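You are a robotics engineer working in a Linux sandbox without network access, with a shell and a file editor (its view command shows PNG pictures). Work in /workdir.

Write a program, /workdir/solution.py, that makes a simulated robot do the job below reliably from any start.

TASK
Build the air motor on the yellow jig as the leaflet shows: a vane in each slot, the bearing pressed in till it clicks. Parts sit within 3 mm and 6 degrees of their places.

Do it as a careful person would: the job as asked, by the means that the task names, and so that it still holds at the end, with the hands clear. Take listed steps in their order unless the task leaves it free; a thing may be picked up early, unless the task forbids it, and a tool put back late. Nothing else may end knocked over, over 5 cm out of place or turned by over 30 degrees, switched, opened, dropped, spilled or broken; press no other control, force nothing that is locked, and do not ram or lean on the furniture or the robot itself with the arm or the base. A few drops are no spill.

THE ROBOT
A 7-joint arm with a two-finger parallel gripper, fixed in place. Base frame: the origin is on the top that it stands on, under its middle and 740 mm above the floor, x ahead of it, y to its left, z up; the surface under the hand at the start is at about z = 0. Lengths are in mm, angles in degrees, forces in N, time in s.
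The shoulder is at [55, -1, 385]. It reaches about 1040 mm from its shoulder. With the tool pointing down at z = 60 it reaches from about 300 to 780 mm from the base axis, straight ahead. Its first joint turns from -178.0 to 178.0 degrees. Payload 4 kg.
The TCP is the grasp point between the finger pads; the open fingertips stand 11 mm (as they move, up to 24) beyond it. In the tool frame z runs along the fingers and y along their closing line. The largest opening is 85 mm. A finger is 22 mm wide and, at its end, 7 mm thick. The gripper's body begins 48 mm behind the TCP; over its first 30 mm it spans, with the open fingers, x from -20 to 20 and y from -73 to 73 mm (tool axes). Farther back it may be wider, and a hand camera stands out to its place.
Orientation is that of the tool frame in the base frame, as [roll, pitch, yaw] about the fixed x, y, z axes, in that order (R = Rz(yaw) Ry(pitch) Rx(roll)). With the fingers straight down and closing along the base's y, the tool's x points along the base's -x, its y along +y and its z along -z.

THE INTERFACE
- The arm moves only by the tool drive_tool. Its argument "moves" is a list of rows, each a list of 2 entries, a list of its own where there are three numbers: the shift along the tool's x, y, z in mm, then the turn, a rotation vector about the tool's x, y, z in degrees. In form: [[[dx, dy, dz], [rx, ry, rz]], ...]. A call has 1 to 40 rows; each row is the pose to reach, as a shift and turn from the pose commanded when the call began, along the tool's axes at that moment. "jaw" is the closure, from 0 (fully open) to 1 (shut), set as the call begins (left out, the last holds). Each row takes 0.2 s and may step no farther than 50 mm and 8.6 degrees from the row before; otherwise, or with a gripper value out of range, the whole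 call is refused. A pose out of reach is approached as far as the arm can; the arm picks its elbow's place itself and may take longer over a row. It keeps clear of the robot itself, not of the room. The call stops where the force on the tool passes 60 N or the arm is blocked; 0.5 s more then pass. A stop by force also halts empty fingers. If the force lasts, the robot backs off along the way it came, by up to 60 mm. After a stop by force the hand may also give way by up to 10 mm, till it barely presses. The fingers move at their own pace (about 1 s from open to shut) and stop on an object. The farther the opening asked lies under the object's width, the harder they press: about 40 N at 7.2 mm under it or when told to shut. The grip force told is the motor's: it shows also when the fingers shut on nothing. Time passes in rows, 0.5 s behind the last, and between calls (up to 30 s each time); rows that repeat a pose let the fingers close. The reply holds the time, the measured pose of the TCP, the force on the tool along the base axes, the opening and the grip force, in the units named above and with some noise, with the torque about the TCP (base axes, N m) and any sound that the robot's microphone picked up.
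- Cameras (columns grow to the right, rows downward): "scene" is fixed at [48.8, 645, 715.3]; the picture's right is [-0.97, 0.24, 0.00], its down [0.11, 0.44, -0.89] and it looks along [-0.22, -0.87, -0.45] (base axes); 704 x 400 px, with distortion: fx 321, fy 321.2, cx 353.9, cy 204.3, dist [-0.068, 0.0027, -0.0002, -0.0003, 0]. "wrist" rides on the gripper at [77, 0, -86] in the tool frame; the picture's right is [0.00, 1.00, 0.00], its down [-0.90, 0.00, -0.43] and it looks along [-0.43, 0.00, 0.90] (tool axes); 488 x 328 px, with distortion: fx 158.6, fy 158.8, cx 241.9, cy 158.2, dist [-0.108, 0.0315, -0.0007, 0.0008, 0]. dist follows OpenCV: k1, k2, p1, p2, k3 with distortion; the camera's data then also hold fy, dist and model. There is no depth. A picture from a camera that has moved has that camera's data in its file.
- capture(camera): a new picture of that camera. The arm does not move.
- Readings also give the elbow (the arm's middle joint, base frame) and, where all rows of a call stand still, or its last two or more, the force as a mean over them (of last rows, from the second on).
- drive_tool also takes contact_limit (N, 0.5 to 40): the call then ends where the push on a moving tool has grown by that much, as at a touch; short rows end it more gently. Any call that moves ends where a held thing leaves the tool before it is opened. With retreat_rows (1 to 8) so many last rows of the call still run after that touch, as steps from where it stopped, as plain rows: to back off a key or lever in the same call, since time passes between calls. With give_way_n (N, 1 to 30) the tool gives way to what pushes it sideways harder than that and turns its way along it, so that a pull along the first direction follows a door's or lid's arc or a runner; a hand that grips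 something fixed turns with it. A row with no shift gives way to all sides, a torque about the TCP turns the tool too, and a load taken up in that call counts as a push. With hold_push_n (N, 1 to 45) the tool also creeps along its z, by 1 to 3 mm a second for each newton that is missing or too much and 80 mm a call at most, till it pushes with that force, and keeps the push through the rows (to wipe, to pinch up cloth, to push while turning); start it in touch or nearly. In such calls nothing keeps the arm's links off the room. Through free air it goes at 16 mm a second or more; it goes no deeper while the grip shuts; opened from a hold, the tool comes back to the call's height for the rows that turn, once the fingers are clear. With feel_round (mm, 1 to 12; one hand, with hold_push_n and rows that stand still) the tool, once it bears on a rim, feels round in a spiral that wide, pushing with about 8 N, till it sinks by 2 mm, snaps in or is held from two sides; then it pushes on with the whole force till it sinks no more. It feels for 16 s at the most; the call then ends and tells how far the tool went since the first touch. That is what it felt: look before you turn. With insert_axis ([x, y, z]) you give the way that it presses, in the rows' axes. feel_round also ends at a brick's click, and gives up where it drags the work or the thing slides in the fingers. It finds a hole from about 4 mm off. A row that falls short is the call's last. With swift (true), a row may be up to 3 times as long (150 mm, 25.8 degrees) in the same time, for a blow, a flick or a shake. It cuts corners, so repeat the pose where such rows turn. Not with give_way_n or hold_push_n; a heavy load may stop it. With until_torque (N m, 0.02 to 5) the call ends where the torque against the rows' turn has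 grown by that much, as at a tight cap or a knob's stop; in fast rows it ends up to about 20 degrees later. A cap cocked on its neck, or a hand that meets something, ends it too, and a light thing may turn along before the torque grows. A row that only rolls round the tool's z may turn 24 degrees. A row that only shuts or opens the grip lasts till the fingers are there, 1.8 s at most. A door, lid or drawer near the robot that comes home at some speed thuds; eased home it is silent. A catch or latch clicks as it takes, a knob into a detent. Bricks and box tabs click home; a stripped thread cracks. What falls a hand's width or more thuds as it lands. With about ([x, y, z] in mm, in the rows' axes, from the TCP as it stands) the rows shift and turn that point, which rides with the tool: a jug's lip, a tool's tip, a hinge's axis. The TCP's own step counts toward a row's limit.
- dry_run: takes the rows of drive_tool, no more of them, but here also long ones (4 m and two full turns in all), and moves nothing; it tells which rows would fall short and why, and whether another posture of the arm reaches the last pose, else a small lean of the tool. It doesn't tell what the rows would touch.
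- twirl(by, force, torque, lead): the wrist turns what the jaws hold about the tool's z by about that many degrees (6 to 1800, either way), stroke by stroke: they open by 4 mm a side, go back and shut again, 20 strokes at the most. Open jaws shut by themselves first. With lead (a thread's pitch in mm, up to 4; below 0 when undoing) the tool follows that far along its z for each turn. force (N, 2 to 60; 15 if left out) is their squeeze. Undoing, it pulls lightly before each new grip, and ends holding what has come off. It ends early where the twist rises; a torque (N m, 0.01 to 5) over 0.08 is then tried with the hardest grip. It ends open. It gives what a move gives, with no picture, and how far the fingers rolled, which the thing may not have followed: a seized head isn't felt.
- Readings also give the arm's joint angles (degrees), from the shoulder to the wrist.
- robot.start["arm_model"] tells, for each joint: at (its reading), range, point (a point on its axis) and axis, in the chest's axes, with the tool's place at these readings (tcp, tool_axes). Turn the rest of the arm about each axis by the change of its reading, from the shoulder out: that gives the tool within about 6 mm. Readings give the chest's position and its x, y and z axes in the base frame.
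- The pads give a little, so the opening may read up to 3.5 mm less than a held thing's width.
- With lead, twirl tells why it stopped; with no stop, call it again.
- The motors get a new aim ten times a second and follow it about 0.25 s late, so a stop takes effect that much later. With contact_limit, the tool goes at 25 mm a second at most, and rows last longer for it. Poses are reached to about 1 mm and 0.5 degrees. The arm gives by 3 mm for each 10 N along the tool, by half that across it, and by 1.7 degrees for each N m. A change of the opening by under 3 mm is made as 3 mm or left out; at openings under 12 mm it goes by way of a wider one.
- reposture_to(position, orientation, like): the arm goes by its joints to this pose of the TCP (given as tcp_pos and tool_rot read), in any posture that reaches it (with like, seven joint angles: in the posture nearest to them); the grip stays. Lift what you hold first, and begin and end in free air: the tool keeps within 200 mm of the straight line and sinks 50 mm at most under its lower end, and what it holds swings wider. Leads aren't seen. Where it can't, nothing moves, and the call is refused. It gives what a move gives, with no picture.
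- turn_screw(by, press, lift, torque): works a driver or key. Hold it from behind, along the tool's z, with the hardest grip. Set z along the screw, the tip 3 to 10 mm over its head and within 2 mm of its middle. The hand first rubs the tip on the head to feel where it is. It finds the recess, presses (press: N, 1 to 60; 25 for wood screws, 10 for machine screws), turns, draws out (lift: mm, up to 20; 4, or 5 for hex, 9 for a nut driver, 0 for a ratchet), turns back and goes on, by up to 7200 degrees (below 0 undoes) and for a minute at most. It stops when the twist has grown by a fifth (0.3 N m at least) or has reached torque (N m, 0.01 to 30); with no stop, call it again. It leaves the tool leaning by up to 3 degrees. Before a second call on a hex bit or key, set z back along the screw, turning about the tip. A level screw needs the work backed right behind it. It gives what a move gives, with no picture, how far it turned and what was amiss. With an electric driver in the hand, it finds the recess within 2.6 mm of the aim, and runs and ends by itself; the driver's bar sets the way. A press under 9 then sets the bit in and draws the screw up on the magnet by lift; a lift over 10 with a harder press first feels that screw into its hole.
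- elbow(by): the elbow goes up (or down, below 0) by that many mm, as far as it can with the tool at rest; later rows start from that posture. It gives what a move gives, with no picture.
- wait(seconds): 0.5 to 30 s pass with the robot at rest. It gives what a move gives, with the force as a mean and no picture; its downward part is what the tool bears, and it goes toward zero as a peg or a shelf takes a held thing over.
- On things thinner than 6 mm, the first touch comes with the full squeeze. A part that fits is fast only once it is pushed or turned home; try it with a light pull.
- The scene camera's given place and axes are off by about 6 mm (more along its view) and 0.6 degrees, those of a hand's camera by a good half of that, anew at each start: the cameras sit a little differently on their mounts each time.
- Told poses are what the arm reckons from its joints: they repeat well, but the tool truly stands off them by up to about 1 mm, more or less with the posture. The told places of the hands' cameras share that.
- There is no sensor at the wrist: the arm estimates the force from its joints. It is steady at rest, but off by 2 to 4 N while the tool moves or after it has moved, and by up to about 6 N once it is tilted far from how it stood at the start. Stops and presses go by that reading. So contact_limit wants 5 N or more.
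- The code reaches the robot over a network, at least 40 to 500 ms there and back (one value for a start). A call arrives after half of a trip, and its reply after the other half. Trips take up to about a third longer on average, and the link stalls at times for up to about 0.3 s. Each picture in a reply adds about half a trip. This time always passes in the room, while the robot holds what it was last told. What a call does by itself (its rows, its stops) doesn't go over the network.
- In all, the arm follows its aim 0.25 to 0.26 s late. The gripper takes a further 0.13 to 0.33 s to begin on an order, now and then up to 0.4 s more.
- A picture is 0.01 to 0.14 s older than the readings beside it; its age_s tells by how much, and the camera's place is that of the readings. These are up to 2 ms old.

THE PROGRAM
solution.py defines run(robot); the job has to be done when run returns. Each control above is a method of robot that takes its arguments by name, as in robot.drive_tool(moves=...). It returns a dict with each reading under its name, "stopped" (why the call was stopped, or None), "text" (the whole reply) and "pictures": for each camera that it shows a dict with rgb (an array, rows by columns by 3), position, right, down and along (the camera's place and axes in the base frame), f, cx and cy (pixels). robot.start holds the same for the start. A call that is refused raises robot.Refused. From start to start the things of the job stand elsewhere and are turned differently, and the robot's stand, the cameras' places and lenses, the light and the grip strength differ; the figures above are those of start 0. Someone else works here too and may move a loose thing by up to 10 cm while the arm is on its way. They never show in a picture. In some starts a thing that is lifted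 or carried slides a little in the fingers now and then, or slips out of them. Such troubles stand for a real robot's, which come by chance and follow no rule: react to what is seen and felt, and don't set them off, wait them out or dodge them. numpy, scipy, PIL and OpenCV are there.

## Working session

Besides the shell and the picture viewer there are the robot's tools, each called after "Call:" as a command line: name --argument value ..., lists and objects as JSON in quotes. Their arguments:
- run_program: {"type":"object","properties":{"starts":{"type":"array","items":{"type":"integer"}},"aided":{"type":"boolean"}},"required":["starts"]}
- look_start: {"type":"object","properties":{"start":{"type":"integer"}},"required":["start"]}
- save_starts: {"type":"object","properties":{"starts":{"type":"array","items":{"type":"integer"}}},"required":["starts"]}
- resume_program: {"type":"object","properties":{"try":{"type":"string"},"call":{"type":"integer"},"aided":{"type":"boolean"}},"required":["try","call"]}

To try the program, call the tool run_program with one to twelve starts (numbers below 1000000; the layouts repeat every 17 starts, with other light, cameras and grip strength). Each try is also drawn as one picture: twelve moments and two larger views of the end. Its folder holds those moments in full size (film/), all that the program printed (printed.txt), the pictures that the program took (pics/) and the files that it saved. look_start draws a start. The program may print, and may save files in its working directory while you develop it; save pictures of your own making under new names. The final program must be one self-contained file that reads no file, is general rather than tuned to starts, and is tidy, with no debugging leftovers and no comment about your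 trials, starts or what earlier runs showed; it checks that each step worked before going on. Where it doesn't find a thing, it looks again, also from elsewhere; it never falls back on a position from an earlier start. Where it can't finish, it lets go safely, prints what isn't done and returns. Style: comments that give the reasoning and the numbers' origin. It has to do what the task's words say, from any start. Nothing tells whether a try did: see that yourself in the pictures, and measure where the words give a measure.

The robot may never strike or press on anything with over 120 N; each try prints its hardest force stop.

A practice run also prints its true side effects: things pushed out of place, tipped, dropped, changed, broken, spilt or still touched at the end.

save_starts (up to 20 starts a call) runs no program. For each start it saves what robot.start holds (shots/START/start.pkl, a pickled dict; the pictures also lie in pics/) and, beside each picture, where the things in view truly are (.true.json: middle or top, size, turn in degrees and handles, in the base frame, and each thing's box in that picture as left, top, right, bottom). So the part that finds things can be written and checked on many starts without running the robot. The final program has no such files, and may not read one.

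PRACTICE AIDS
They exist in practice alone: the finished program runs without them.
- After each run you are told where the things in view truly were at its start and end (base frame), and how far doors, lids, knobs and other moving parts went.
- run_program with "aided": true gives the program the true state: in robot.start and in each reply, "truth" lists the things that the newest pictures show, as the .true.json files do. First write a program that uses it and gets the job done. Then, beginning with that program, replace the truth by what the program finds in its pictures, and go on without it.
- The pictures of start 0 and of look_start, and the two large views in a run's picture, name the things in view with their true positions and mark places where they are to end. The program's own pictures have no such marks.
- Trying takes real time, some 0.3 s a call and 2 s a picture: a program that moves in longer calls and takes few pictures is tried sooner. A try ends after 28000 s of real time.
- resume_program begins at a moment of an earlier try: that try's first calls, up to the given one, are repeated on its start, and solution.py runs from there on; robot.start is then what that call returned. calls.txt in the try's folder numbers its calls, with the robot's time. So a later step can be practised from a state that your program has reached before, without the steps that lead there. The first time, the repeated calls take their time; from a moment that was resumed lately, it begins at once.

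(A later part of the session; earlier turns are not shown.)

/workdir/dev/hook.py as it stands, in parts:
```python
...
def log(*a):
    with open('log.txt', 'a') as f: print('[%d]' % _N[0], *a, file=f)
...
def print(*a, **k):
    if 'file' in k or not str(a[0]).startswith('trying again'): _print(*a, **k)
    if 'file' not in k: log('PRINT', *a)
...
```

```bash
cd /workdir; cat > dev/t58.py <<'E'
import glob,re,os,numpy as np,collections
D=collections.defaultdict(list)
for d in sorted(glob.glob('runs/03[3-9]_*')+glob.glob('runs/04*')):
    if not os.path.exists(d+'/log.txt'): continue
    for l in open(d+'/log.txt'):
        m=re.match(r'\[(\d+)\] measure ([a-z ]+) \[([^\]]*)\] (\S+) share (\S+) (tilt \d+)?.*true-est \[([^\]]*)\]',l.strip())
        if m:
            e=np.linalg.norm(np.array(m[7].split(),float)); s=float(m[5])
            D[m[2],e<4].append(s)
            if (e>=4 and s>0.55) or (e<4 and s<0.68): print(d[5:],l.strip()[:170])
for k,v in sorted(D.items()): print(k,len(v),np.round(np.percentile(v,[0,2,10,50,90,98,100]),2))
E
python3 dev/t58.py; cat src/70_job.py
```

```text
036_start0 [19] measure rotor [ 590.  -326.5   38. ] 53.6 share 0.66  | true-est [1.  0.5 0. ] yaw -1 tilt 0 [0.65, 0.64, 0.35, 0.66, 0.53]
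036_start0 [34] measure rotor [ 338.5 -480.7   19.3] -36.5 share 0.61 tilt 92 roll 7 | true-est [ 0.5  0.7 -1.3] yaw -1 tilt 90 [0.09, 0.06, 0.07, 0.15, 0.07, 0.56, 0.61]
036_start10 [31] measure rotor [ 311.3 -348.8   17.6] -152.0 share 0.64 tilt 90 roll 6 | true-est [ 1.7 -0.2  0.4] yaw -1 tilt 90 [0.1, 0.13, 0.13, 0.14, 0.09, 0.64, 0.58]
036_start10 [33] measure rotor [ 431.3 -418.9   17.5] -152.4 share 0.63 tilt 90 roll 13 | true-est [ 0.7 -0.1  0.5] yaw 0 tilt 90 [0.11, 0.05, 0.08, 0.13, 0.07, 0.63, 0.47]
036_start12 [35] measure rotor [ 255.7 -122.5   17.7] 50.4 share 0.60 tilt 90 roll 43 | true-est [-0.7 -0.5  0.3] yaw 2 tilt 90 [0.26, 0.16, 0.13, 0.26, 0.18, 0.6, 0.57]
036_start13 [104] measure end plate [427.8 -97.4  13.7] -37.6 share 0.66 tilt 14 roll 14 | true-est [ 0.2 -0.6  1.3] yaw -0 tilt 16 [0.38, 0.44, 0.45, 0.44, 0.66]
036_start7 [31] measure rotor [ 245.1 -350.5   17.6] -163.3 share 0.60 tilt 90 roll 61 | true-est [1.9 0.5 0.4] yaw 0 tilt 90 [0.13, 0.09, 0.09, 0.1, 0.03, 0.6, 0.55]
036_start7 [33] measure rotor [ 339.4 -310.    17.7] -103.9 share 0.66 tilt 90 roll 66 | true-est [ 0.6 -0.   0.3] yaw -0 tilt 90 [0.1, 0.07, 0.09, 0.1, -0.01, 0.66, 0.64]
036_start7 [101] measure end plate [ 460.2 -251.2  102.7] -78.7 share 0.39 tilt 29 roll 9 | true-est [-0.2  1.2 -3.7] yaw -136 tilt 30 [0.26, 0.21, 0.24, 0.23, 0.39, 0.16, 0.17]
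036_start8 [31] measure rotor [ 328.  -333.    17.4] -118.4 share 0.46 tilt 90 roll 35 | true-est [-2.  -3.   0.6] yaw -4 tilt 90 [0.21, 0.17, 0.17, 0.14, 0.1, 0.46, 0.43]
036_start8 [37] measure rotor [ 328.2 -465.5   17.6] -153.4 share 0.67 tilt 90 roll 40 | true-est [-1.2 -0.5  0.4] yaw 0 tilt 90 [0.15, 0.13, 0.1, 0.19, 0.12, 0.67, 0.55]
038_start0 [19] measure rotor [ 591.1 -326.2   38. ] 52.4 share 0.64  | true-est [-0.1  0.2  0. ] yaw 1 tilt 0 [0.64, 0.64, 0.35, 0.64, 0.6, 0.26, 0.23]
038_start10 [35] measure rotor [593.2 -24.8  18.9] -87.7 share 0.59 tilt 87 roll 19 | true-est [-5.2  0.8 -0.9] yaw 1 tilt 90 [0.14, 0.11, 0.21, 0.23, 0.17, 0.55, 0.59]
038_start12 [35] measure rotor [ 342.4 -169.2   17.7] -95.2 share 0.64 tilt 90 roll 20 | true-est [ 0.6 -0.8  0.3] yaw 1 tilt 90 [0.17, 0.13, 0.14, 0.14, 0.07, 0.64, 0.53]
038_start12 [39] measure rotor [ 344.5 -171.4   22.7] -94.5 share 0.60 tilt 94 roll 18 | true-est [-1.5  1.4 -4.7] yaw 1 tilt 90 [0.12, 0.11, 0.13, 0.18, 0.08, 0.59, 0.6]
038_start12 [50] measure cylinder [ 431.7 -221.7   81.8] 68.3 share 0.64 tilt 39 roll 13 | true-est [1.3 0.7 0.2] yaw 1 tilt 41 [0.31, 0.26, 0.24, 0.27, 0.64, 0.41, 0.29]
038_start13 [35] measure rotor [675.6 -52.1  17.6] 58.0 share 0.67 tilt 90 roll 83 | true-est [-0.6 -1.9  0.4] yaw 1 tilt 90 [0.26, 0.2, 0.21, 0.22, 0.18, 0.67, 0.64]
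038_start2 [46] measure cylinder [ 391.2 -181.8   86.3] 30.8 share 0.53 tilt 90 roll 73 | true-est [ 1.8  2.8 -1.3] yaw -72 tilt 41 [0.26, 0.25, 0.29, 0.26, 0.24, 0.53, 0.39]
038_start5 [31] measure cylinder [ 442.1 -253.7   85.2] 8.2 share 0.39 tilt 90 roll 25 | true-est [-2.1 -0.3  2.8] yaw 9 tilt 36 [0.21, 0.22, 0.2, 0.22, 0.21, 0.39, 0.37]
038_start7 [39] measure rotor [ 285.5 -225.9   17.5] -100.1 share 0.58 tilt 90 roll 13 | true-est [ 0.5 -0.1  0.5] yaw 0 tilt 90 [0.2, 0.18, 0.15, 0.19, 0.13, 0.58, 0.58]
038_start8 [29] measure cylinder [ 379.4 -176.    96.9] 48.0 share 0.36 tilt 90 roll 64 | true-est [-2.4 -3.   1.1] yaw -79 tilt 5 [0.34, 0.29, 0.24, 0.32, 0.26, 0.36, 0.32]
039_start0 [19] measure rotor [ 589.6 -324.1   35.7] 53.0 share 0.56 tilt 3 roll 2 | true-est [ 1.4 -1.9  2.3] yaw 0 tilt 0 [0.54, 0.55, 0.37, 0.54, 0.56, 0.31, 0.22]
039_start0 [23] measure rotor [ 590.5 -326.5   38. ] 52.5 share 0.57  | true-est [0.5 0.5 0. ] yaw 0 tilt 0 [0.57, 0.56, 0.23, 0.57, 0.48, 0.28, 0.21]
039_start0 [27] measure rotor [ 589.4 -326.6   38. ] 52.4 share 0.59  | true-est [1.6 0.6 0. ] yaw 1 tilt 0 [0.59, 0.56, 0.56, 0.55, 0.56, 0.31, 0.19]
039_start0 [30] measure rotor [ 456.3 -239.2   66.5] -8.1 share 0.56 tilt 90 roll 78 | true-est [-1.3 -1.8 -4.5] yaw 1 tilt 77 [0.34, 0.4, 0.4, 0.4, 0.3, 0.56, 0.45]
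039_start0 [40] measure rotor [ 454.3 -239.    63.3] -12.5 share 0.57 tilt 90 roll 82 | true-est [ 0.7 -2.  -1.3] yaw 5 tilt 77 [0.19, 0.21, 0.22, 0.21, 0.12, 0.57, 0.53]
039_start0 [70] measure rotor [ 454.6 -238.3   63.6] -11.0 share 0.46 tilt 90 roll 81 | true-est [ 0.4 -2.7 -1.6] yaw 4 tilt 77 [0.27, 0.24, 0.23, 0.26, 0.22, 0.46, 0.41]
039_start0 [72] measure rotor [ 453.7 -239.2   64.7] -7.8 share 0.54 tilt 90 roll 86 | true-est [ 1.3 -1.8 -2.7] yaw 1 tilt 77 [0.31, 0.37, 0.36, 0.3, 0.24, 0.54, 0.46]
039_start0 [76] measure rotor [ 453.8 -238.8   63.5] -12.6 share 0.54 tilt 90 roll 84 | true-est [ 1.2 -2.2 -1.5] yaw 6 tilt 77 [0.21, 0.21, 0.24, 0.13, 0.11, 0.54, 0.54]
039_start0 [105] measure rotor [ 454.7 -239.    63.3] -10.6 share 0.50 tilt 90 roll 80 | true-est [ 0.3 -2.  -1.3] yaw 4 tilt 77 [0.28, 0.27, 0.27, 0.21, 0.11, 0.5, 0.48]
039_start0 [107] measure rotor [ 453.8 -239.1   64.8] -7.8 share 0.50 tilt 90 roll 86 | true-est [ 1.2 -1.9 -2.8] yaw 1 tilt 77 [0.27, 0.31, 0.28, 0.28, 0.23, 0.5, 0.44]
039_start12 [35] measure rotor [491.3 -93.1  17.5] -26.0 share 0.61 tilt 90 roll 59 | true-est [-0.3  2.1  0.5] yaw -0 tilt 90 [0.1, 0.1, 0.13, 0.13, 0.14, 0.61, 0.59]
039_start13 [37] measure rotor [ 356.8 -276.6   17.7] 136.7 share 0.66 tilt 90 roll 64 | true-est [ 0.2 -1.4  0.3] yaw -1 tilt 90 [0.1, 0.09, 0.1, 0.13, 0.02, 0.66, 0.61]
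039_start5 [81] measure end plate [ 357.9 -388.1   -0.3] -65.9 share 0.98 tilt 180 roll 0 | true-est [-0.9  0.1  8.3] yaw -179 tilt 0 [0.19, 0.18, 0.23, 0.42, 0.41, 0.98, 0.6]
039_start7 [35] measure rotor [ 374.5 -142.8   17.7] 58.6 share 0.65 tilt 90 roll 26 | true-est [1.5 1.8 0.3] yaw 1 tilt 90 [0.17, 0.26, 0.22, 0.27, 0.15, 0.65, 0.63]
039_start7 [43] measure rotor [ 271.1 -362.7   17.5] 47.3 share 0.65 tilt 90 roll 9 | true-est [-0.1 -0.3  0.5] yaw -1 tilt 90 [0.2, 0.26, 0.26, 0.14, 0.17, 0.65, 0.53]
039_start8 [62] measure cylinder [ 386.  -196.3  122.8] 136.4 share 0.56 tilt 90 roll 84 | true-est [-2074.  -2072.7  -843.8] yaw 58 tilt 0 [0.34, 0.28, 0.33, 0.1, 0.3, 0.56, 0.35]
041_start27 [61] measure bearing [ 663.8 -372.4   12. ] 41.2 share 0.57  | true-est [-1.8 -5.6 -8. ] yaw -10 tilt 0 [0.21, 0.13, 0.27, 0.57, 0.49]
042_start33 [94] measure vane [ 649.1 -356.3   20.5] -130.3 share 0.61 tilt 90 roll 0 | true-est [-0.1  0.3  0.5] yaw 2 tilt 90 [0.61, 0.31, 0.3, 0.36]
043_start45 [24] measure rotor [410.8 155.7  17.7] 115.3 share 0.60 tilt 90 roll 20 | true-est [4.2 5.3 0.3] yaw -1 tilt 90 [0.23, 0.27, 0.2, 0.24, 0.11, 0.6, 0.55]
043_start45 [26] measure rotor [444.5 166.4  25.6] -103.3 share 0.60 tilt 90 roll 39 | true-est [-4.5 -0.4 -7.6] yaw 0 tilt 90 [0.22, 0.15, 0.22, 0.22, 0.12, 0.6, 0.56]
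043_start46 [21] measure rotor [ 417.5 -219.    57.3] 14.0 share 0.67  | true-est [-0.5 -0.   0.7] yaw -0 tilt 0 [0.66, 0.67, 0.35, 0.67, 0.63, 0.49, 0.35]
045_start57 [32] measure cylinder [418.8 -83.3  86. ] -9.6 share 0.58  | true-est [ 63.2  66.3 -67. ] yaw -31 tilt 0 [0.44, 0.46, 0.45, 0.58, 0.5, 0.51, 0.4]
045_start57 [36] measure cylinder [427.8 -90.7  94.3] 44.1 share 0.61 tilt 90 roll 42 | true-est [ 54.2  73.7 -75.3] yaw -85 tilt 0 [0.45, 0.45, 0.43, 0.55, 0.43, 0.61, 0.43]
045_start57 [44] measure cylinder [418.7 -83.2  86.9] -8.2 share 0.57  | true-est [ 63.3  66.2 -67.9] yaw -33 tilt 0 [0.42, 0.47, 0.48, 0.57, 0.5, 0.53, 0.39]
045_start60 [18] measure rotor [ 590.8 -278.    17.7] 56.1 share 0.65 tilt 90 roll 43 | true-est [0.2 0.  0.3] yaw -0 tilt 90 [0.19, 0.19, 0.17, 0.17, 0.16, 0.65, 0.61]
045_start60 [20] measure rotor [ 417.1 -346.6   17.7] 85.6 share 0.67 tilt 90 roll 46 | true-est [-0.1  0.6  0.3] yaw 0 tilt 90 [0.19, 0.23, 0.17, 0.18, 0.14, 0.67, 0.65]
045_start64 [21] measure rotor [294.1  75.2  38. ] 86.6 share 0.62  | true-est [-0.1  0.8  0. ] yaw 0 tilt 0 [0.56, 0.62, 0.44, 0.56, 0.55, 0.25, 0.27]
048_start77 [30] measure rotor [ 430.3 -349.7   23. ] 74.7 share 0.60 tilt 77 roll 20 | true-est [-3.3  2.7 -5. ] yaw 10 tilt 90 [0.24, 0.24, 0.2, 0.25, 0.19, 0.56, 0.6]
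049_start65 [47] measure cylinder [ 443.3 -184.   120.9] -42.9 share 0.62 tilt 90 roll 10 | true-est [  97.7   41.  -101.9] yaw -56 tilt 0 [0.49, 0.43, 0.42, 0.6, 0.42, 0.62, 0.55]
049_start65 [49] measure cylinder [ 460.6 -189.9   80.8] -93.2 share 0.57 tilt 46 roll 6 | true-est [ 80.4  46.9 -61.8] yaw -6 tilt 0 [0.32, 0.31, 0.29, 0.22, 0.57, 0.43, 0.49]
049_start65 [129] measure vane [ 508.2 -214.    27. ] 137.3 share 0.56  | true-est [-0.2 -1.   0. ] yaw 8 tilt 1 [0.43, 0.36, 0.56]
('bearing', np.False_) 43 [0.   0.   0.06 0.34 0.43 0.48 0.57]
('bearing', np.True_) 137 [0.78 0.81 0.91 0.99 1.   1.   1.  ]
('cylinder', np.False_) 118 [0.02 0.09 0.17 0.39 0.5  0.58 0.62]
('cylinder', np.True_) 223 [0.36 0.76 0.86 0.93 0.99 1.   1.  ]
('end plate', np.False_) 51 [0.02 0.02 0.04 0.26 0.37 0.53 0.98]
('end plate', np.True_) 159 [0.39 0.76 0.8  0.89 0.95 0.98 1.06]
('rotor', np.False_) 94 [0.05 0.12 0.2  0.33 0.52 0.6  0.6 ]
('rotor', np.True_) 312 [0.46 0.56 0.68 0.82 0.88 0.9  0.92]
('vane', np.False_) 26 [0.25 0.26 0.31 0.38 0.5  0.52 0.53]
('vane', np.True_) 60 [0.56 0.63 0.79 0.96 1.09 1.14 1.15]


# ---------------------------------------------------------------- handling

# Where to try a vane, along and across its slot. The steps are smaller than the play that
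# it has even where the bore is narrowest: about 2 along the slot and 1 across it.
TAPS = sorted(((1.3 * i, 0.8 * j) for i in range(-2, 3) for j in range(-3, 4)),
              key=lambda tap: np.hypot(*tap))[:21]
# How far a free vane creeps outward while the rotor turns by so many degrees, at any speed; from pictures.
CREEP = {0: 0.0, 60: 1.1, 120: 3.3, 180: 5.0}


def crowding(pose, grip, solids):
    """The cost of a hand pose for the little room round it; infinite if there is none."""
    room = gap(pose(hand_points(grip.width, grip.opening)), solids)
    return np.inf if room < 2.0 else 0.7 * max(10.0 - room, 0.0)


def plan(grips, pose, goals, solids):
    """The best grip for bringing a part from its pose to one of the goals, and that goal; or None."""
    options = []
    for grip in grips:
        cost = grip.cost + strain(pose @ grip.pose)
        if np.isfinite(cost):
            options += [(cost + strain(goal @ grip.pose), grip, goal) for goal in goals]
    best, least, at_pick = None, np.inf, {}
    for cost, grip, goal in sorted(options, key=lambda option: option[0]):
        if cost >= least:       # crowding, which is slow to work out, can only add to it
            break
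        if id(grip) not in at_pick:
            at_pick[id(grip)] = crowding(pose @ grip.pose, grip, solids)
        cost += at_pick[id(grip)]
        if cost < least:
            cost += crowding(goal @ grip.pose, grip, solids)
        if cost < least:
            best, least = (grip, goal), cost
    return best


class Fitter:
    """Takes parts from the bench and puts them into the motor."""

    def __init__(self, arm):
        self.arm = arm
        self.bench = Bench(arm)
        self.kind = self.grip = self.origin = None  # the part in hand, and where it was taken
        self.held = None                            # its pose in the tool frame
        self.missed = None                          # where a vane was last reached for in vain
        self.failures = []                          # the tool's poses in which a grip has failed
        self.lost = 0                               # fallen vanes that are left till the last

    def holding(self):
        return self.held is not None and abs(self.arm.opening - self.grip.width) < min(2.5, self.grip.width / 2)

    def check_hold(self):
        if not self.holding():
            raise Trouble("the %s is not in the fingers" % self.kind.name)

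    def hold_as(self, held):
        self.held, self.arm.load = held, self.kind.hull(held)

    def take(self, kind, pose, grip):
        arm, goal = self.arm, pose @ grip.pose
        self.kind, self.grip, self.origin = kind, grip, pose
        arm.travel(arm.raised(goal), jaw=closure(grip.opening))
        if kind is VANE and is_lying(pose):
            goal = goal.shifted(-1.5 * UP)      # so low a thing is only caught with the tips on the bench
        left = arm.lower(goal)
        log('take: left %.1f' % left, 'err', arm.pose.p - goal.p, 'F', arm.reply['wrist_force'])  # dev
        if left > 2.5:
            raise Missed("the fingers met something on the way to the " + kind.name)
        arm.jaws(0.0)
        held = arm.pose.inverse() @ pose
        # The fingers have pushed the part to their middle.
        self.hold_as(held.shifted([0.0, -kind.middle(held)[1], 0.0]))
        log('  shut', arm.opening)  # dev
        if not self.holding():
            raise Missed("the fingers didn't shut on the " + kind.name)
        if kind is not VANE and is_upright(pose):       # of others too little shows between the fingers
            self.look_at_hold(first=True)

    def look_at_hold(self, first=False):
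        """Measures the part in the fingers, where it may have been pushed or have slid."""
        view = self.arm.look()
        tool, kind = self.arm.pose, self.kind
        expected = tool @ self.held
        edges = kind.looks[0].edges
        if first:       # it still stands on the bench
            pose, _ = scan([view], edges, [expected], 3.0, 0.5)
            pose, share = fit_standing([view], edges, pose, spin=3.0)
        else:
            pose, _ = scan([view], edges, [expected], 12.0, 0.5, axes=np.array([UP, 0.1 * tool.R[:, 1]]))
            pose, share = fit_free([view], edges, pose, kind.length, (0.7, 0.7, 2.0), (1.0, 1.0, 2.0))
        log('  hold', 'first' if first else 'hover', 'share %.2f' % share, 'shift', tool.R.T @ (pose.p - expected.p), 'turn', Rotation.from_matrix(tool.R.T @ pose.R @ expected.R.T @ tool.R).as_rotvec(degrees=True), truth(view, kind, expected))  # dev
        view.meta(kind.name, expected)  # dev
        # Up in the air one picture is less sure, so only a clear slide is taken over.
        if share > 0.6 and (first or np.linalg.norm(kind.middle(pose) - kind.middle(expected)) > 2.0):
            self.hold_as(tool.inverse() @ pose)

    def carry(self, goal):
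        """Brings the held part over a goal, and checks that it came along."""
        self.arm.carry(goal @ self.held.inverse(), self.bench.things(without=self.origin))
        self.check_hold()

    def let_go(self):
        """Opens and rises, and notes where to look for the part."""
        arm, bench, kind = self.arm, self.bench, self.kind
        bench.guesses[kind] = [arm.pose @ self.held if self.holding() else self.origin]
        bench.left_at_jig = kind is not VANE and self.held is not None and apart(arm.pose.p, bench.jig.p) < 80.0
        self.held, arm.load = None, np.zeros((0, 3))
        arm.jaws(self.grip.opening)
        arm.move(arm.raised(arm.aim))
< truncated lines 175-243 >
...es]
            rise = 22.0
        return over_ground(kind, poses, self.bench.free_spot(kind.middle(pose)), [rise])

    def grips(self, kind, pose):
        """The grips on a part. Those like one that has failed cost more; so do those whose
        closing line slopes, as the hand comes straight down."""
        def extra(tool):
            return 8.0 * sum(not differ(tool, other, 12.0, 25.0) for other in self.failures) + 40.0 * abs(tool.R[2, 1])
        return [grip._replace(cost=grip.cost + extra(pose @ grip.pose)) for grip in grips_on(kind, pose)]

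    def route(self, kind, pose, goals):
        """A grip and one of the goals; or, if no grip serves both for taking the part and for
        putting it in, a grip and a place to rest it where one does. None if neither exists."""
        solids = self.bench.solids(without=pose)
        grips = self.grips(kind, pose)
        return (plan(grips, pose, goals, solids)
                or plan(grips, pose, [rest for rest in self.resting_poses(kind, pose)
                                      if plan(grips_on(kind, rest), rest, goals, solids)], solids))

    def bring(self, kind, pose, route):
        """Takes a part and puts it at the route's end; if that fails, back on the bench."""
        if not route:
            raise Trouble("there is no room to take hold of the " + kind.name)
        grip, goal = route
        log('route', kind.name, 'w', grip.width, grip.opening, 'to', goal.p, [(round(twist_of(p @ grip.pose)), round(heading_and_tilt(p @ grip.pose)[1])) for p in (pose, goal)])  # dev
        try:
            self.take(kind, pose, grip)
        except Trouble:
            self.failures.append(pose @ grip.pose)
            self.let_go()
            raise
        try:
            if kind is VANE and abs(goal.R[2, 2]) > 0.99:
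                self.tap_in(goal)
            elif apart(goal.p, self.bench.jig.p) < 1.0:
                self.set_in(goal)
            else:
                self.set_down(goal)
        except Trouble:
            self.back_out()
            raise

    # ------------------------------------------------------------ the leaflet's steps

    def is_home(self, kind, pose):
        """A part gets this far down only with the pin and the shaft through their holes,
        so its height tells more than its turn, which the pin's end makes hard to see."""
        return (is_upright(pose) and apart(pose.p, self.bench.jig.p) < 3.5
                and kind.home - 3.5 < pose.p[2] < kind.release + 2.5)

    def fit_part(self, kind):
        """Brings a round part to the jig, until close pictures show it in its place."""
        bench = self.bench
        goals = [bench.jig @ standing(0, 0, kind.release, yaw) for yaw in range(0, 360, kind.period)]
        for attempt in range(14):
            try:
                pose = bench.locate(kind)
                if self.is_home(kind, pose):
                    bench.built[kind] = standing(*bench.jig(kind.home * UP), pose.yaw)
                    return
                if kind is CYLINDER and attempt and is_upright(pose) and pose.p[2] < JIG_FLOOR:
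                    bench.guesses[ROTOR] = [bench.built.pop(ROTOR)]     # a fall may have knocked it out
                    self.fit_part(ROTOR)
                # A tumbled part is first stood up and measured anew; but not the rotor,
                # which would have to balance on its pinion.
                direct = is_upright(pose) or kind is ROTOR
                self.bring(kind, pose, self.route(kind, pose, goals if direct else self.righted_poses(kind, pose)))
            except Trouble as trouble:
                print("trying again:", trouble)
        raise Stuck("the %s won't go into its place" % kind.name)

    def look_into_motor(self):
        """Gives a vane's place in each empty slot, for the rotor as it is turned now; each filled
        slot's direction with how far its vane has strayed outward; and the place of a vane
        that has fallen across the motor, or None."""
        bench = self.bench
        rotor = bench.built[ROTOR]
        views = bench.views_of(rotor(ROTOR_FACE * UP))
        poses = [standing(*rotor.p, rotor.yaw + d) for d in range(-30, 30, 4)]
        seen, share = fit_standing(views, FILLED_ROTOR_EDGES, scan(views, FILLED_ROTOR_EDGES, poses, 1.5, 0.75)[0])
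        if share < 0.45:
            raise Trouble("the rotor's slots can't be made out")
        bench.built[ROTOR] = standing(*rotor.p, seen.yaw)
        # The rotor's play in the jig is about as large as the pictures' error, so both count alike.
        face = (rotor.p + seen.p) / 2 + ROTOR_FACE * UP
        slots, strays, spots = [], [], []
        for yaw in seen.yaw + np.arange(0.0, 360.0, 60.0):
            radius = vane_in_slot(views, face, yaw)
            if radius is None:
                slots.append(standing(*face + VANE_PLACE * towards(yaw), yaw))
            else:
                strays.append((yaw, radius - VANE_PLACE))
            spots += [face + 14.0 * towards(yaw + 30.0), *face + 25.0 * towards(np.array([yaw, yaw + 30.0]))]
        litter = np.array(spots)[warmth_on_motor(views, face, spots + VANE_THICK * UP).min(0) > 0.25]
        log('motor', (bench.jig.inverse() @ seen).p[:2], 'yaw %.1f' % wrap(seen.yaw - bench.jig.yaw, 60), 'share %.2f' % share, 'litter', len(litter), ['%d:%.1f' % ((y - bench.jig.yaw) % 360, s + VANE_PLACE) for y, s in strays], vanes_in(views, bench.jig))  # dev
        return slots, strays, litter.mean(0) if len(litter) else None

    def play(self, yaw):
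        """How far the bore lets a vane stray outward in a slot that points this way."""
        return BORE_R + BORE_SHIFT * towards(yaw) @ self.bench.jig.R[:, 1] - VANE_PLACE - VANE_WIDTH / 2

    def drag(self, pose):
        """Draws a fallen vane 35 mm into the open, under the shut fingertips."""
        arm, solids = self.arm, self.bench.solids()
        hull = VANE.hull(pose)
        body = np.linspace(hull[::2], hull[1::2], 7).reshape(-1, 3)
        body[:, 2] = hull[:, 2].min() + VANE_THICK      # so that what it lies on doesn't count

        def room(way):
            return (sum(gap(body + share * way, solids) for share in (0.15, 0.5, 1.0))
                    - 0.1 * abs(apart(pose.p + way, SHOULDER) - 470.0))
        way = max(35.0 * towards(np.array(ALL_ROUND, float)), key=room)
        route = plan(list(presses_on(pose)), pose, [pose.shifted(way)], solids)
        if not route:
            raise Trouble("there is no room to get at the fallen vane")
        start = pose @ route[0].pose
        arm.travel(arm.raised(start), jaw=1.0)
        left = arm.lower(start.shifted(-6.0 * UP)) - 6.0
        log('drag', way, 'lean %.0f' % heading_and_tilt(start)[1], 'left %.1f' % left)  # dev
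        arm.wipe(way, 8.0)
        log('  dragged', arm.pose.p - start.p, arm.reply['wrist_force'], arm.reply['stopped'])  # dev
        arm.move(arm.raised(arm.aim))
        log('  err', arm.pose.p - arm.aim.p)  # dev
        self.bench.guesses[VANE] = [route[1]]

    def bring_vane(self, pose, route):
        """Brings a vane along its route. If there is none, or if this vane has been missed
        at this same place before, a lying one is drawn elsewhere first."""
        bench, middle = self.bench, VANE.middle(pose)
        again = self.missed is not None and np.linalg.norm(middle - self.missed) < 4.0
        bench.guesses[VANE], self.missed = [pose], None
        if is_lying(pose) and (again or not route):
            return self.drag(pose)
        slot = {k for k, place in enumerate(bench.rack_slots()) if np.linalg.norm(place.p - pose.p) < 1.0}
        try:
            self.bring(VANE, pose, route)
        except Missed:
            self.missed = middle
            if not again:       # the rack may just have been moved
                slot = set()
            raise
        finally:
            bench.racked -= slot

    def clear_motor(self, place):
        """Takes a vane that has fallen on the motor down to the bench."""
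        pose = self.bench.measure(VANE, lying(place, VANE_LEN / 2, 0.0, 90.0))
        if pose:
            self.bring_vane(pose, plan(self.grips(VANE, pose), pose, self.resting_poses(VANE, pose),
                                       self.bench.solids()))
        return bool(pose)

    def next_vane(self, needed):
        """A vane that has fallen goes first, as it may be in the way. If it isn't to be found,
        it is looked for again when the rack is empty."""
        bench = self.bench
        if len(bench.racked) + self.lost < needed or not bench.racked:
            try:
                return bench.locate(VANE)
            except Stuck:
                if not bench.racked:
                    raise
                self.lost += 1
                bench.locate("rack")
        # The roomy slots come first and get the nearest vanes: only an upright hand can nip them.
        return min(bench.racked_vanes(), key=lambda vane: apart(vane.p, SHOULDER))

    def fit_vane(self, slots):
        """Brings one vane to one of these slots, or a step on the way there."""
        bench = self.bench
        bench.locate("rack")
        slots = sorted(slots, key=lambda slot: self.play(slot.yaw))
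        choices = [slot.at_height(VANE.release) for slot in slots]
        pose = self.next_vane(len(slots))
        if not is_lying(pose) and self.play(slots[-1].yaw) > 2.5:
            choices.insert(0, slots[-1].at_height(LOW_RELEASE))
        routes = (self.route(VANE, pose, [slot @ standing(0, 0, 0, yaw) @ end for yaw in (0, 180)
                                          for end in (Pose(), END_FOR_END)]) for slot in choices)
        self.bring_vane(pose, next(filter(None, routes), None))
        bench.guesses[VANE] = [pose for pose in bench.guesses[VANE] if apart(pose.p, bench.jig.p) > BORE_R]

    def tucking_turn(self, strays):
        """A vane that has bounced outward can't be gripped again, but the bore pushes it back in
        when the rotor takes it to the narrow side. Gives the turn that does most for the worst
        vane. One that seems under 2 out is surely within 3, as pictures tell this to about 0.5."""
        def worst(angle):
            return max(min(stray + CREEP[abs(angle)], self.play(yaw + angle)) for yaw, stray in strays)
        if not strays or worst(0) < 2.0:
            return 0
        return min(range(-180, 181, 60), key=lambda angle: worst(angle) + 0.2 * (angle != 0))

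    def turn_rotor(self, angle):
        """Turns the rotor by its shaft. Open by 16, the fingers pass inside the dowel pin.
        The shaft lags by about 3 in 100. Vanes that rub on the bore end askew in their slots,
        so the turn goes 3 degrees too far and comes back, which sets them straight."""
        arm, top = self.arm, self.bench.built[ROTOR](ROTOR_LEN * UP)
        start = hand(top + (tip_reach(2 * SHAFT_R) - 10.0) * UP, bearing_of(top - SHOULDER) + 180.0 - angle / 2)
        arm.travel(arm.raised(start), jaw=closure(16.0))
        try:
            if arm.lower(start) > 2.5:
                raise Trouble("the fingers met something on the way to the shaft")
            arm.jaws(0.0)
            log('turn %.0f' % angle, 'w', arm.opening, 'err', arm.pose.p - start.p, 'F', arm.reply['wrist_force'], arm.reply['ft_torque'])  # dev
            extra = np.copysign(3.0, angle)
            for spin in (1.03 * angle + extra, -extra):
                end = Pose(start.p, turn("z", spin) @ arm.aim.R)
                arm.drive(rows(arm.aim, end, 20.0, spin) + [end], until_torque=0.4)
                log('  turned', arm.pose.p - start.p, round(wrap(arm.pose.yaw - end.yaw), 1), 'F', arm.reply['wrist_force'], arm.reply['ft_torque'])  # dev
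        finally:
            arm.jaws(16.0)
            arm.move(arm.raised(arm.aim))

    def fit_vanes(self):
        """Fills the slots till the pictures show a vane in each, and in its place. The rotor is
        kept within 2 degrees of its place, since the vanes' own play adds up to 4 to that."""
        bench = self.bench
        for _ in range(40):
            try:
                slots, strays, litter = self.look_into_motor()
                askew = wrap(bench.built[ROTOR].yaw - bench.jig.yaw, 60.0)
                tuck = self.tucking_turn(strays)
                if litter is not None and self.clear_motor(litter):
                    continue
                if tuck or abs(askew) > 2.0:
                    self.turn_rotor(tuck - askew)
                elif slots:
                    self.fit_vane(slots)
                else:
                    if max(stray for _, stray in strays) > 3.0:
                        print("Not done: a vane stands out of its slot by over 3 mm, and can't be tucked in.")
                    return
            except Trouble as trouble:
                print("trying again:", trouble)
        raise Stuck("not all six vanes are in")

    def press_bearing(self):
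        """Presses with a fingertip on either side of the shaft, till the bearing clicks."""
        arm, opening = self.arm, 15.0
        top = self.bench.jig((MOTOR_FACE + PLATE_LEN + tip_reach(opening)) * UP)
        for twist in (0.0, 90.0, -45.0):
            home = hand(top, bearing_of(top - SHOULDER) + 180.0 + twist)
            arm.travel(arm.raised(home), jaw=closure(opening))
            left = arm.lower(home.shifted(-UP))
            log('press: touch %.1f' % (left - 1), 'err', (arm.pose.p - home.p)[:2])  # dev
            clicked = self.push(home)
            arm.move(arm.raised(home))
            if clicked:
                return
        raise Stuck("the bearing doesn't click")

    def push(self, home):
        """The arm gives about 1 mm for 2 N, so aiming lower and lower raises the force slowly."""
        arm = self.arm
        for _ in range(20):
            step = arm.aim.inverse() @ home.at_height(arm.aim.p[2] - 2.0)
            arm.order(arm.robot.drive_tool, moves=[[step.p.tolist(), [0, 0, 0]]] * 3)
            arm.aim = arm.pose if arm.reply["stopped"] else arm.aim.shifted(arm.aim.R @ step.p)
            log('  push', arm.pose.p - home.p, arm.reply['wrist_force'], arm.reply.get('heard', ''))  # dev
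            if "snap" in str(arm.reply.get("heard")):
                return True
            if arm.reply["stopped"] or abs(arm.reply["wrist_force"][2]) > 53.0:
                break
        return False


def run(robot):
    arm = Arm(robot)
    todo = ["rotor", "cylinder", "vanes", "end plate", "bearing", "pressing the bearing in"]
    try:
        fitter = Fitter(arm)
        for step in (lambda: fitter.fit_part(ROTOR), lambda: fitter.fit_part(CYLINDER), fitter.fit_vanes,
                     lambda: fitter.fit_part(PLATE), lambda: fitter.fit_part(BEARING), fitter.press_bearing):
            step()
            todo.pop(0)
        print("The motor is built.")
    except Stuck as stuck:
        print("Stopped: %s. Not done: %s." % (stuck, ", ".join(todo)))
    with suppress(Trouble):
        arm.move(drawn_in(arm.raised(arm.aim, 200.0)), jaw=0.0)
```

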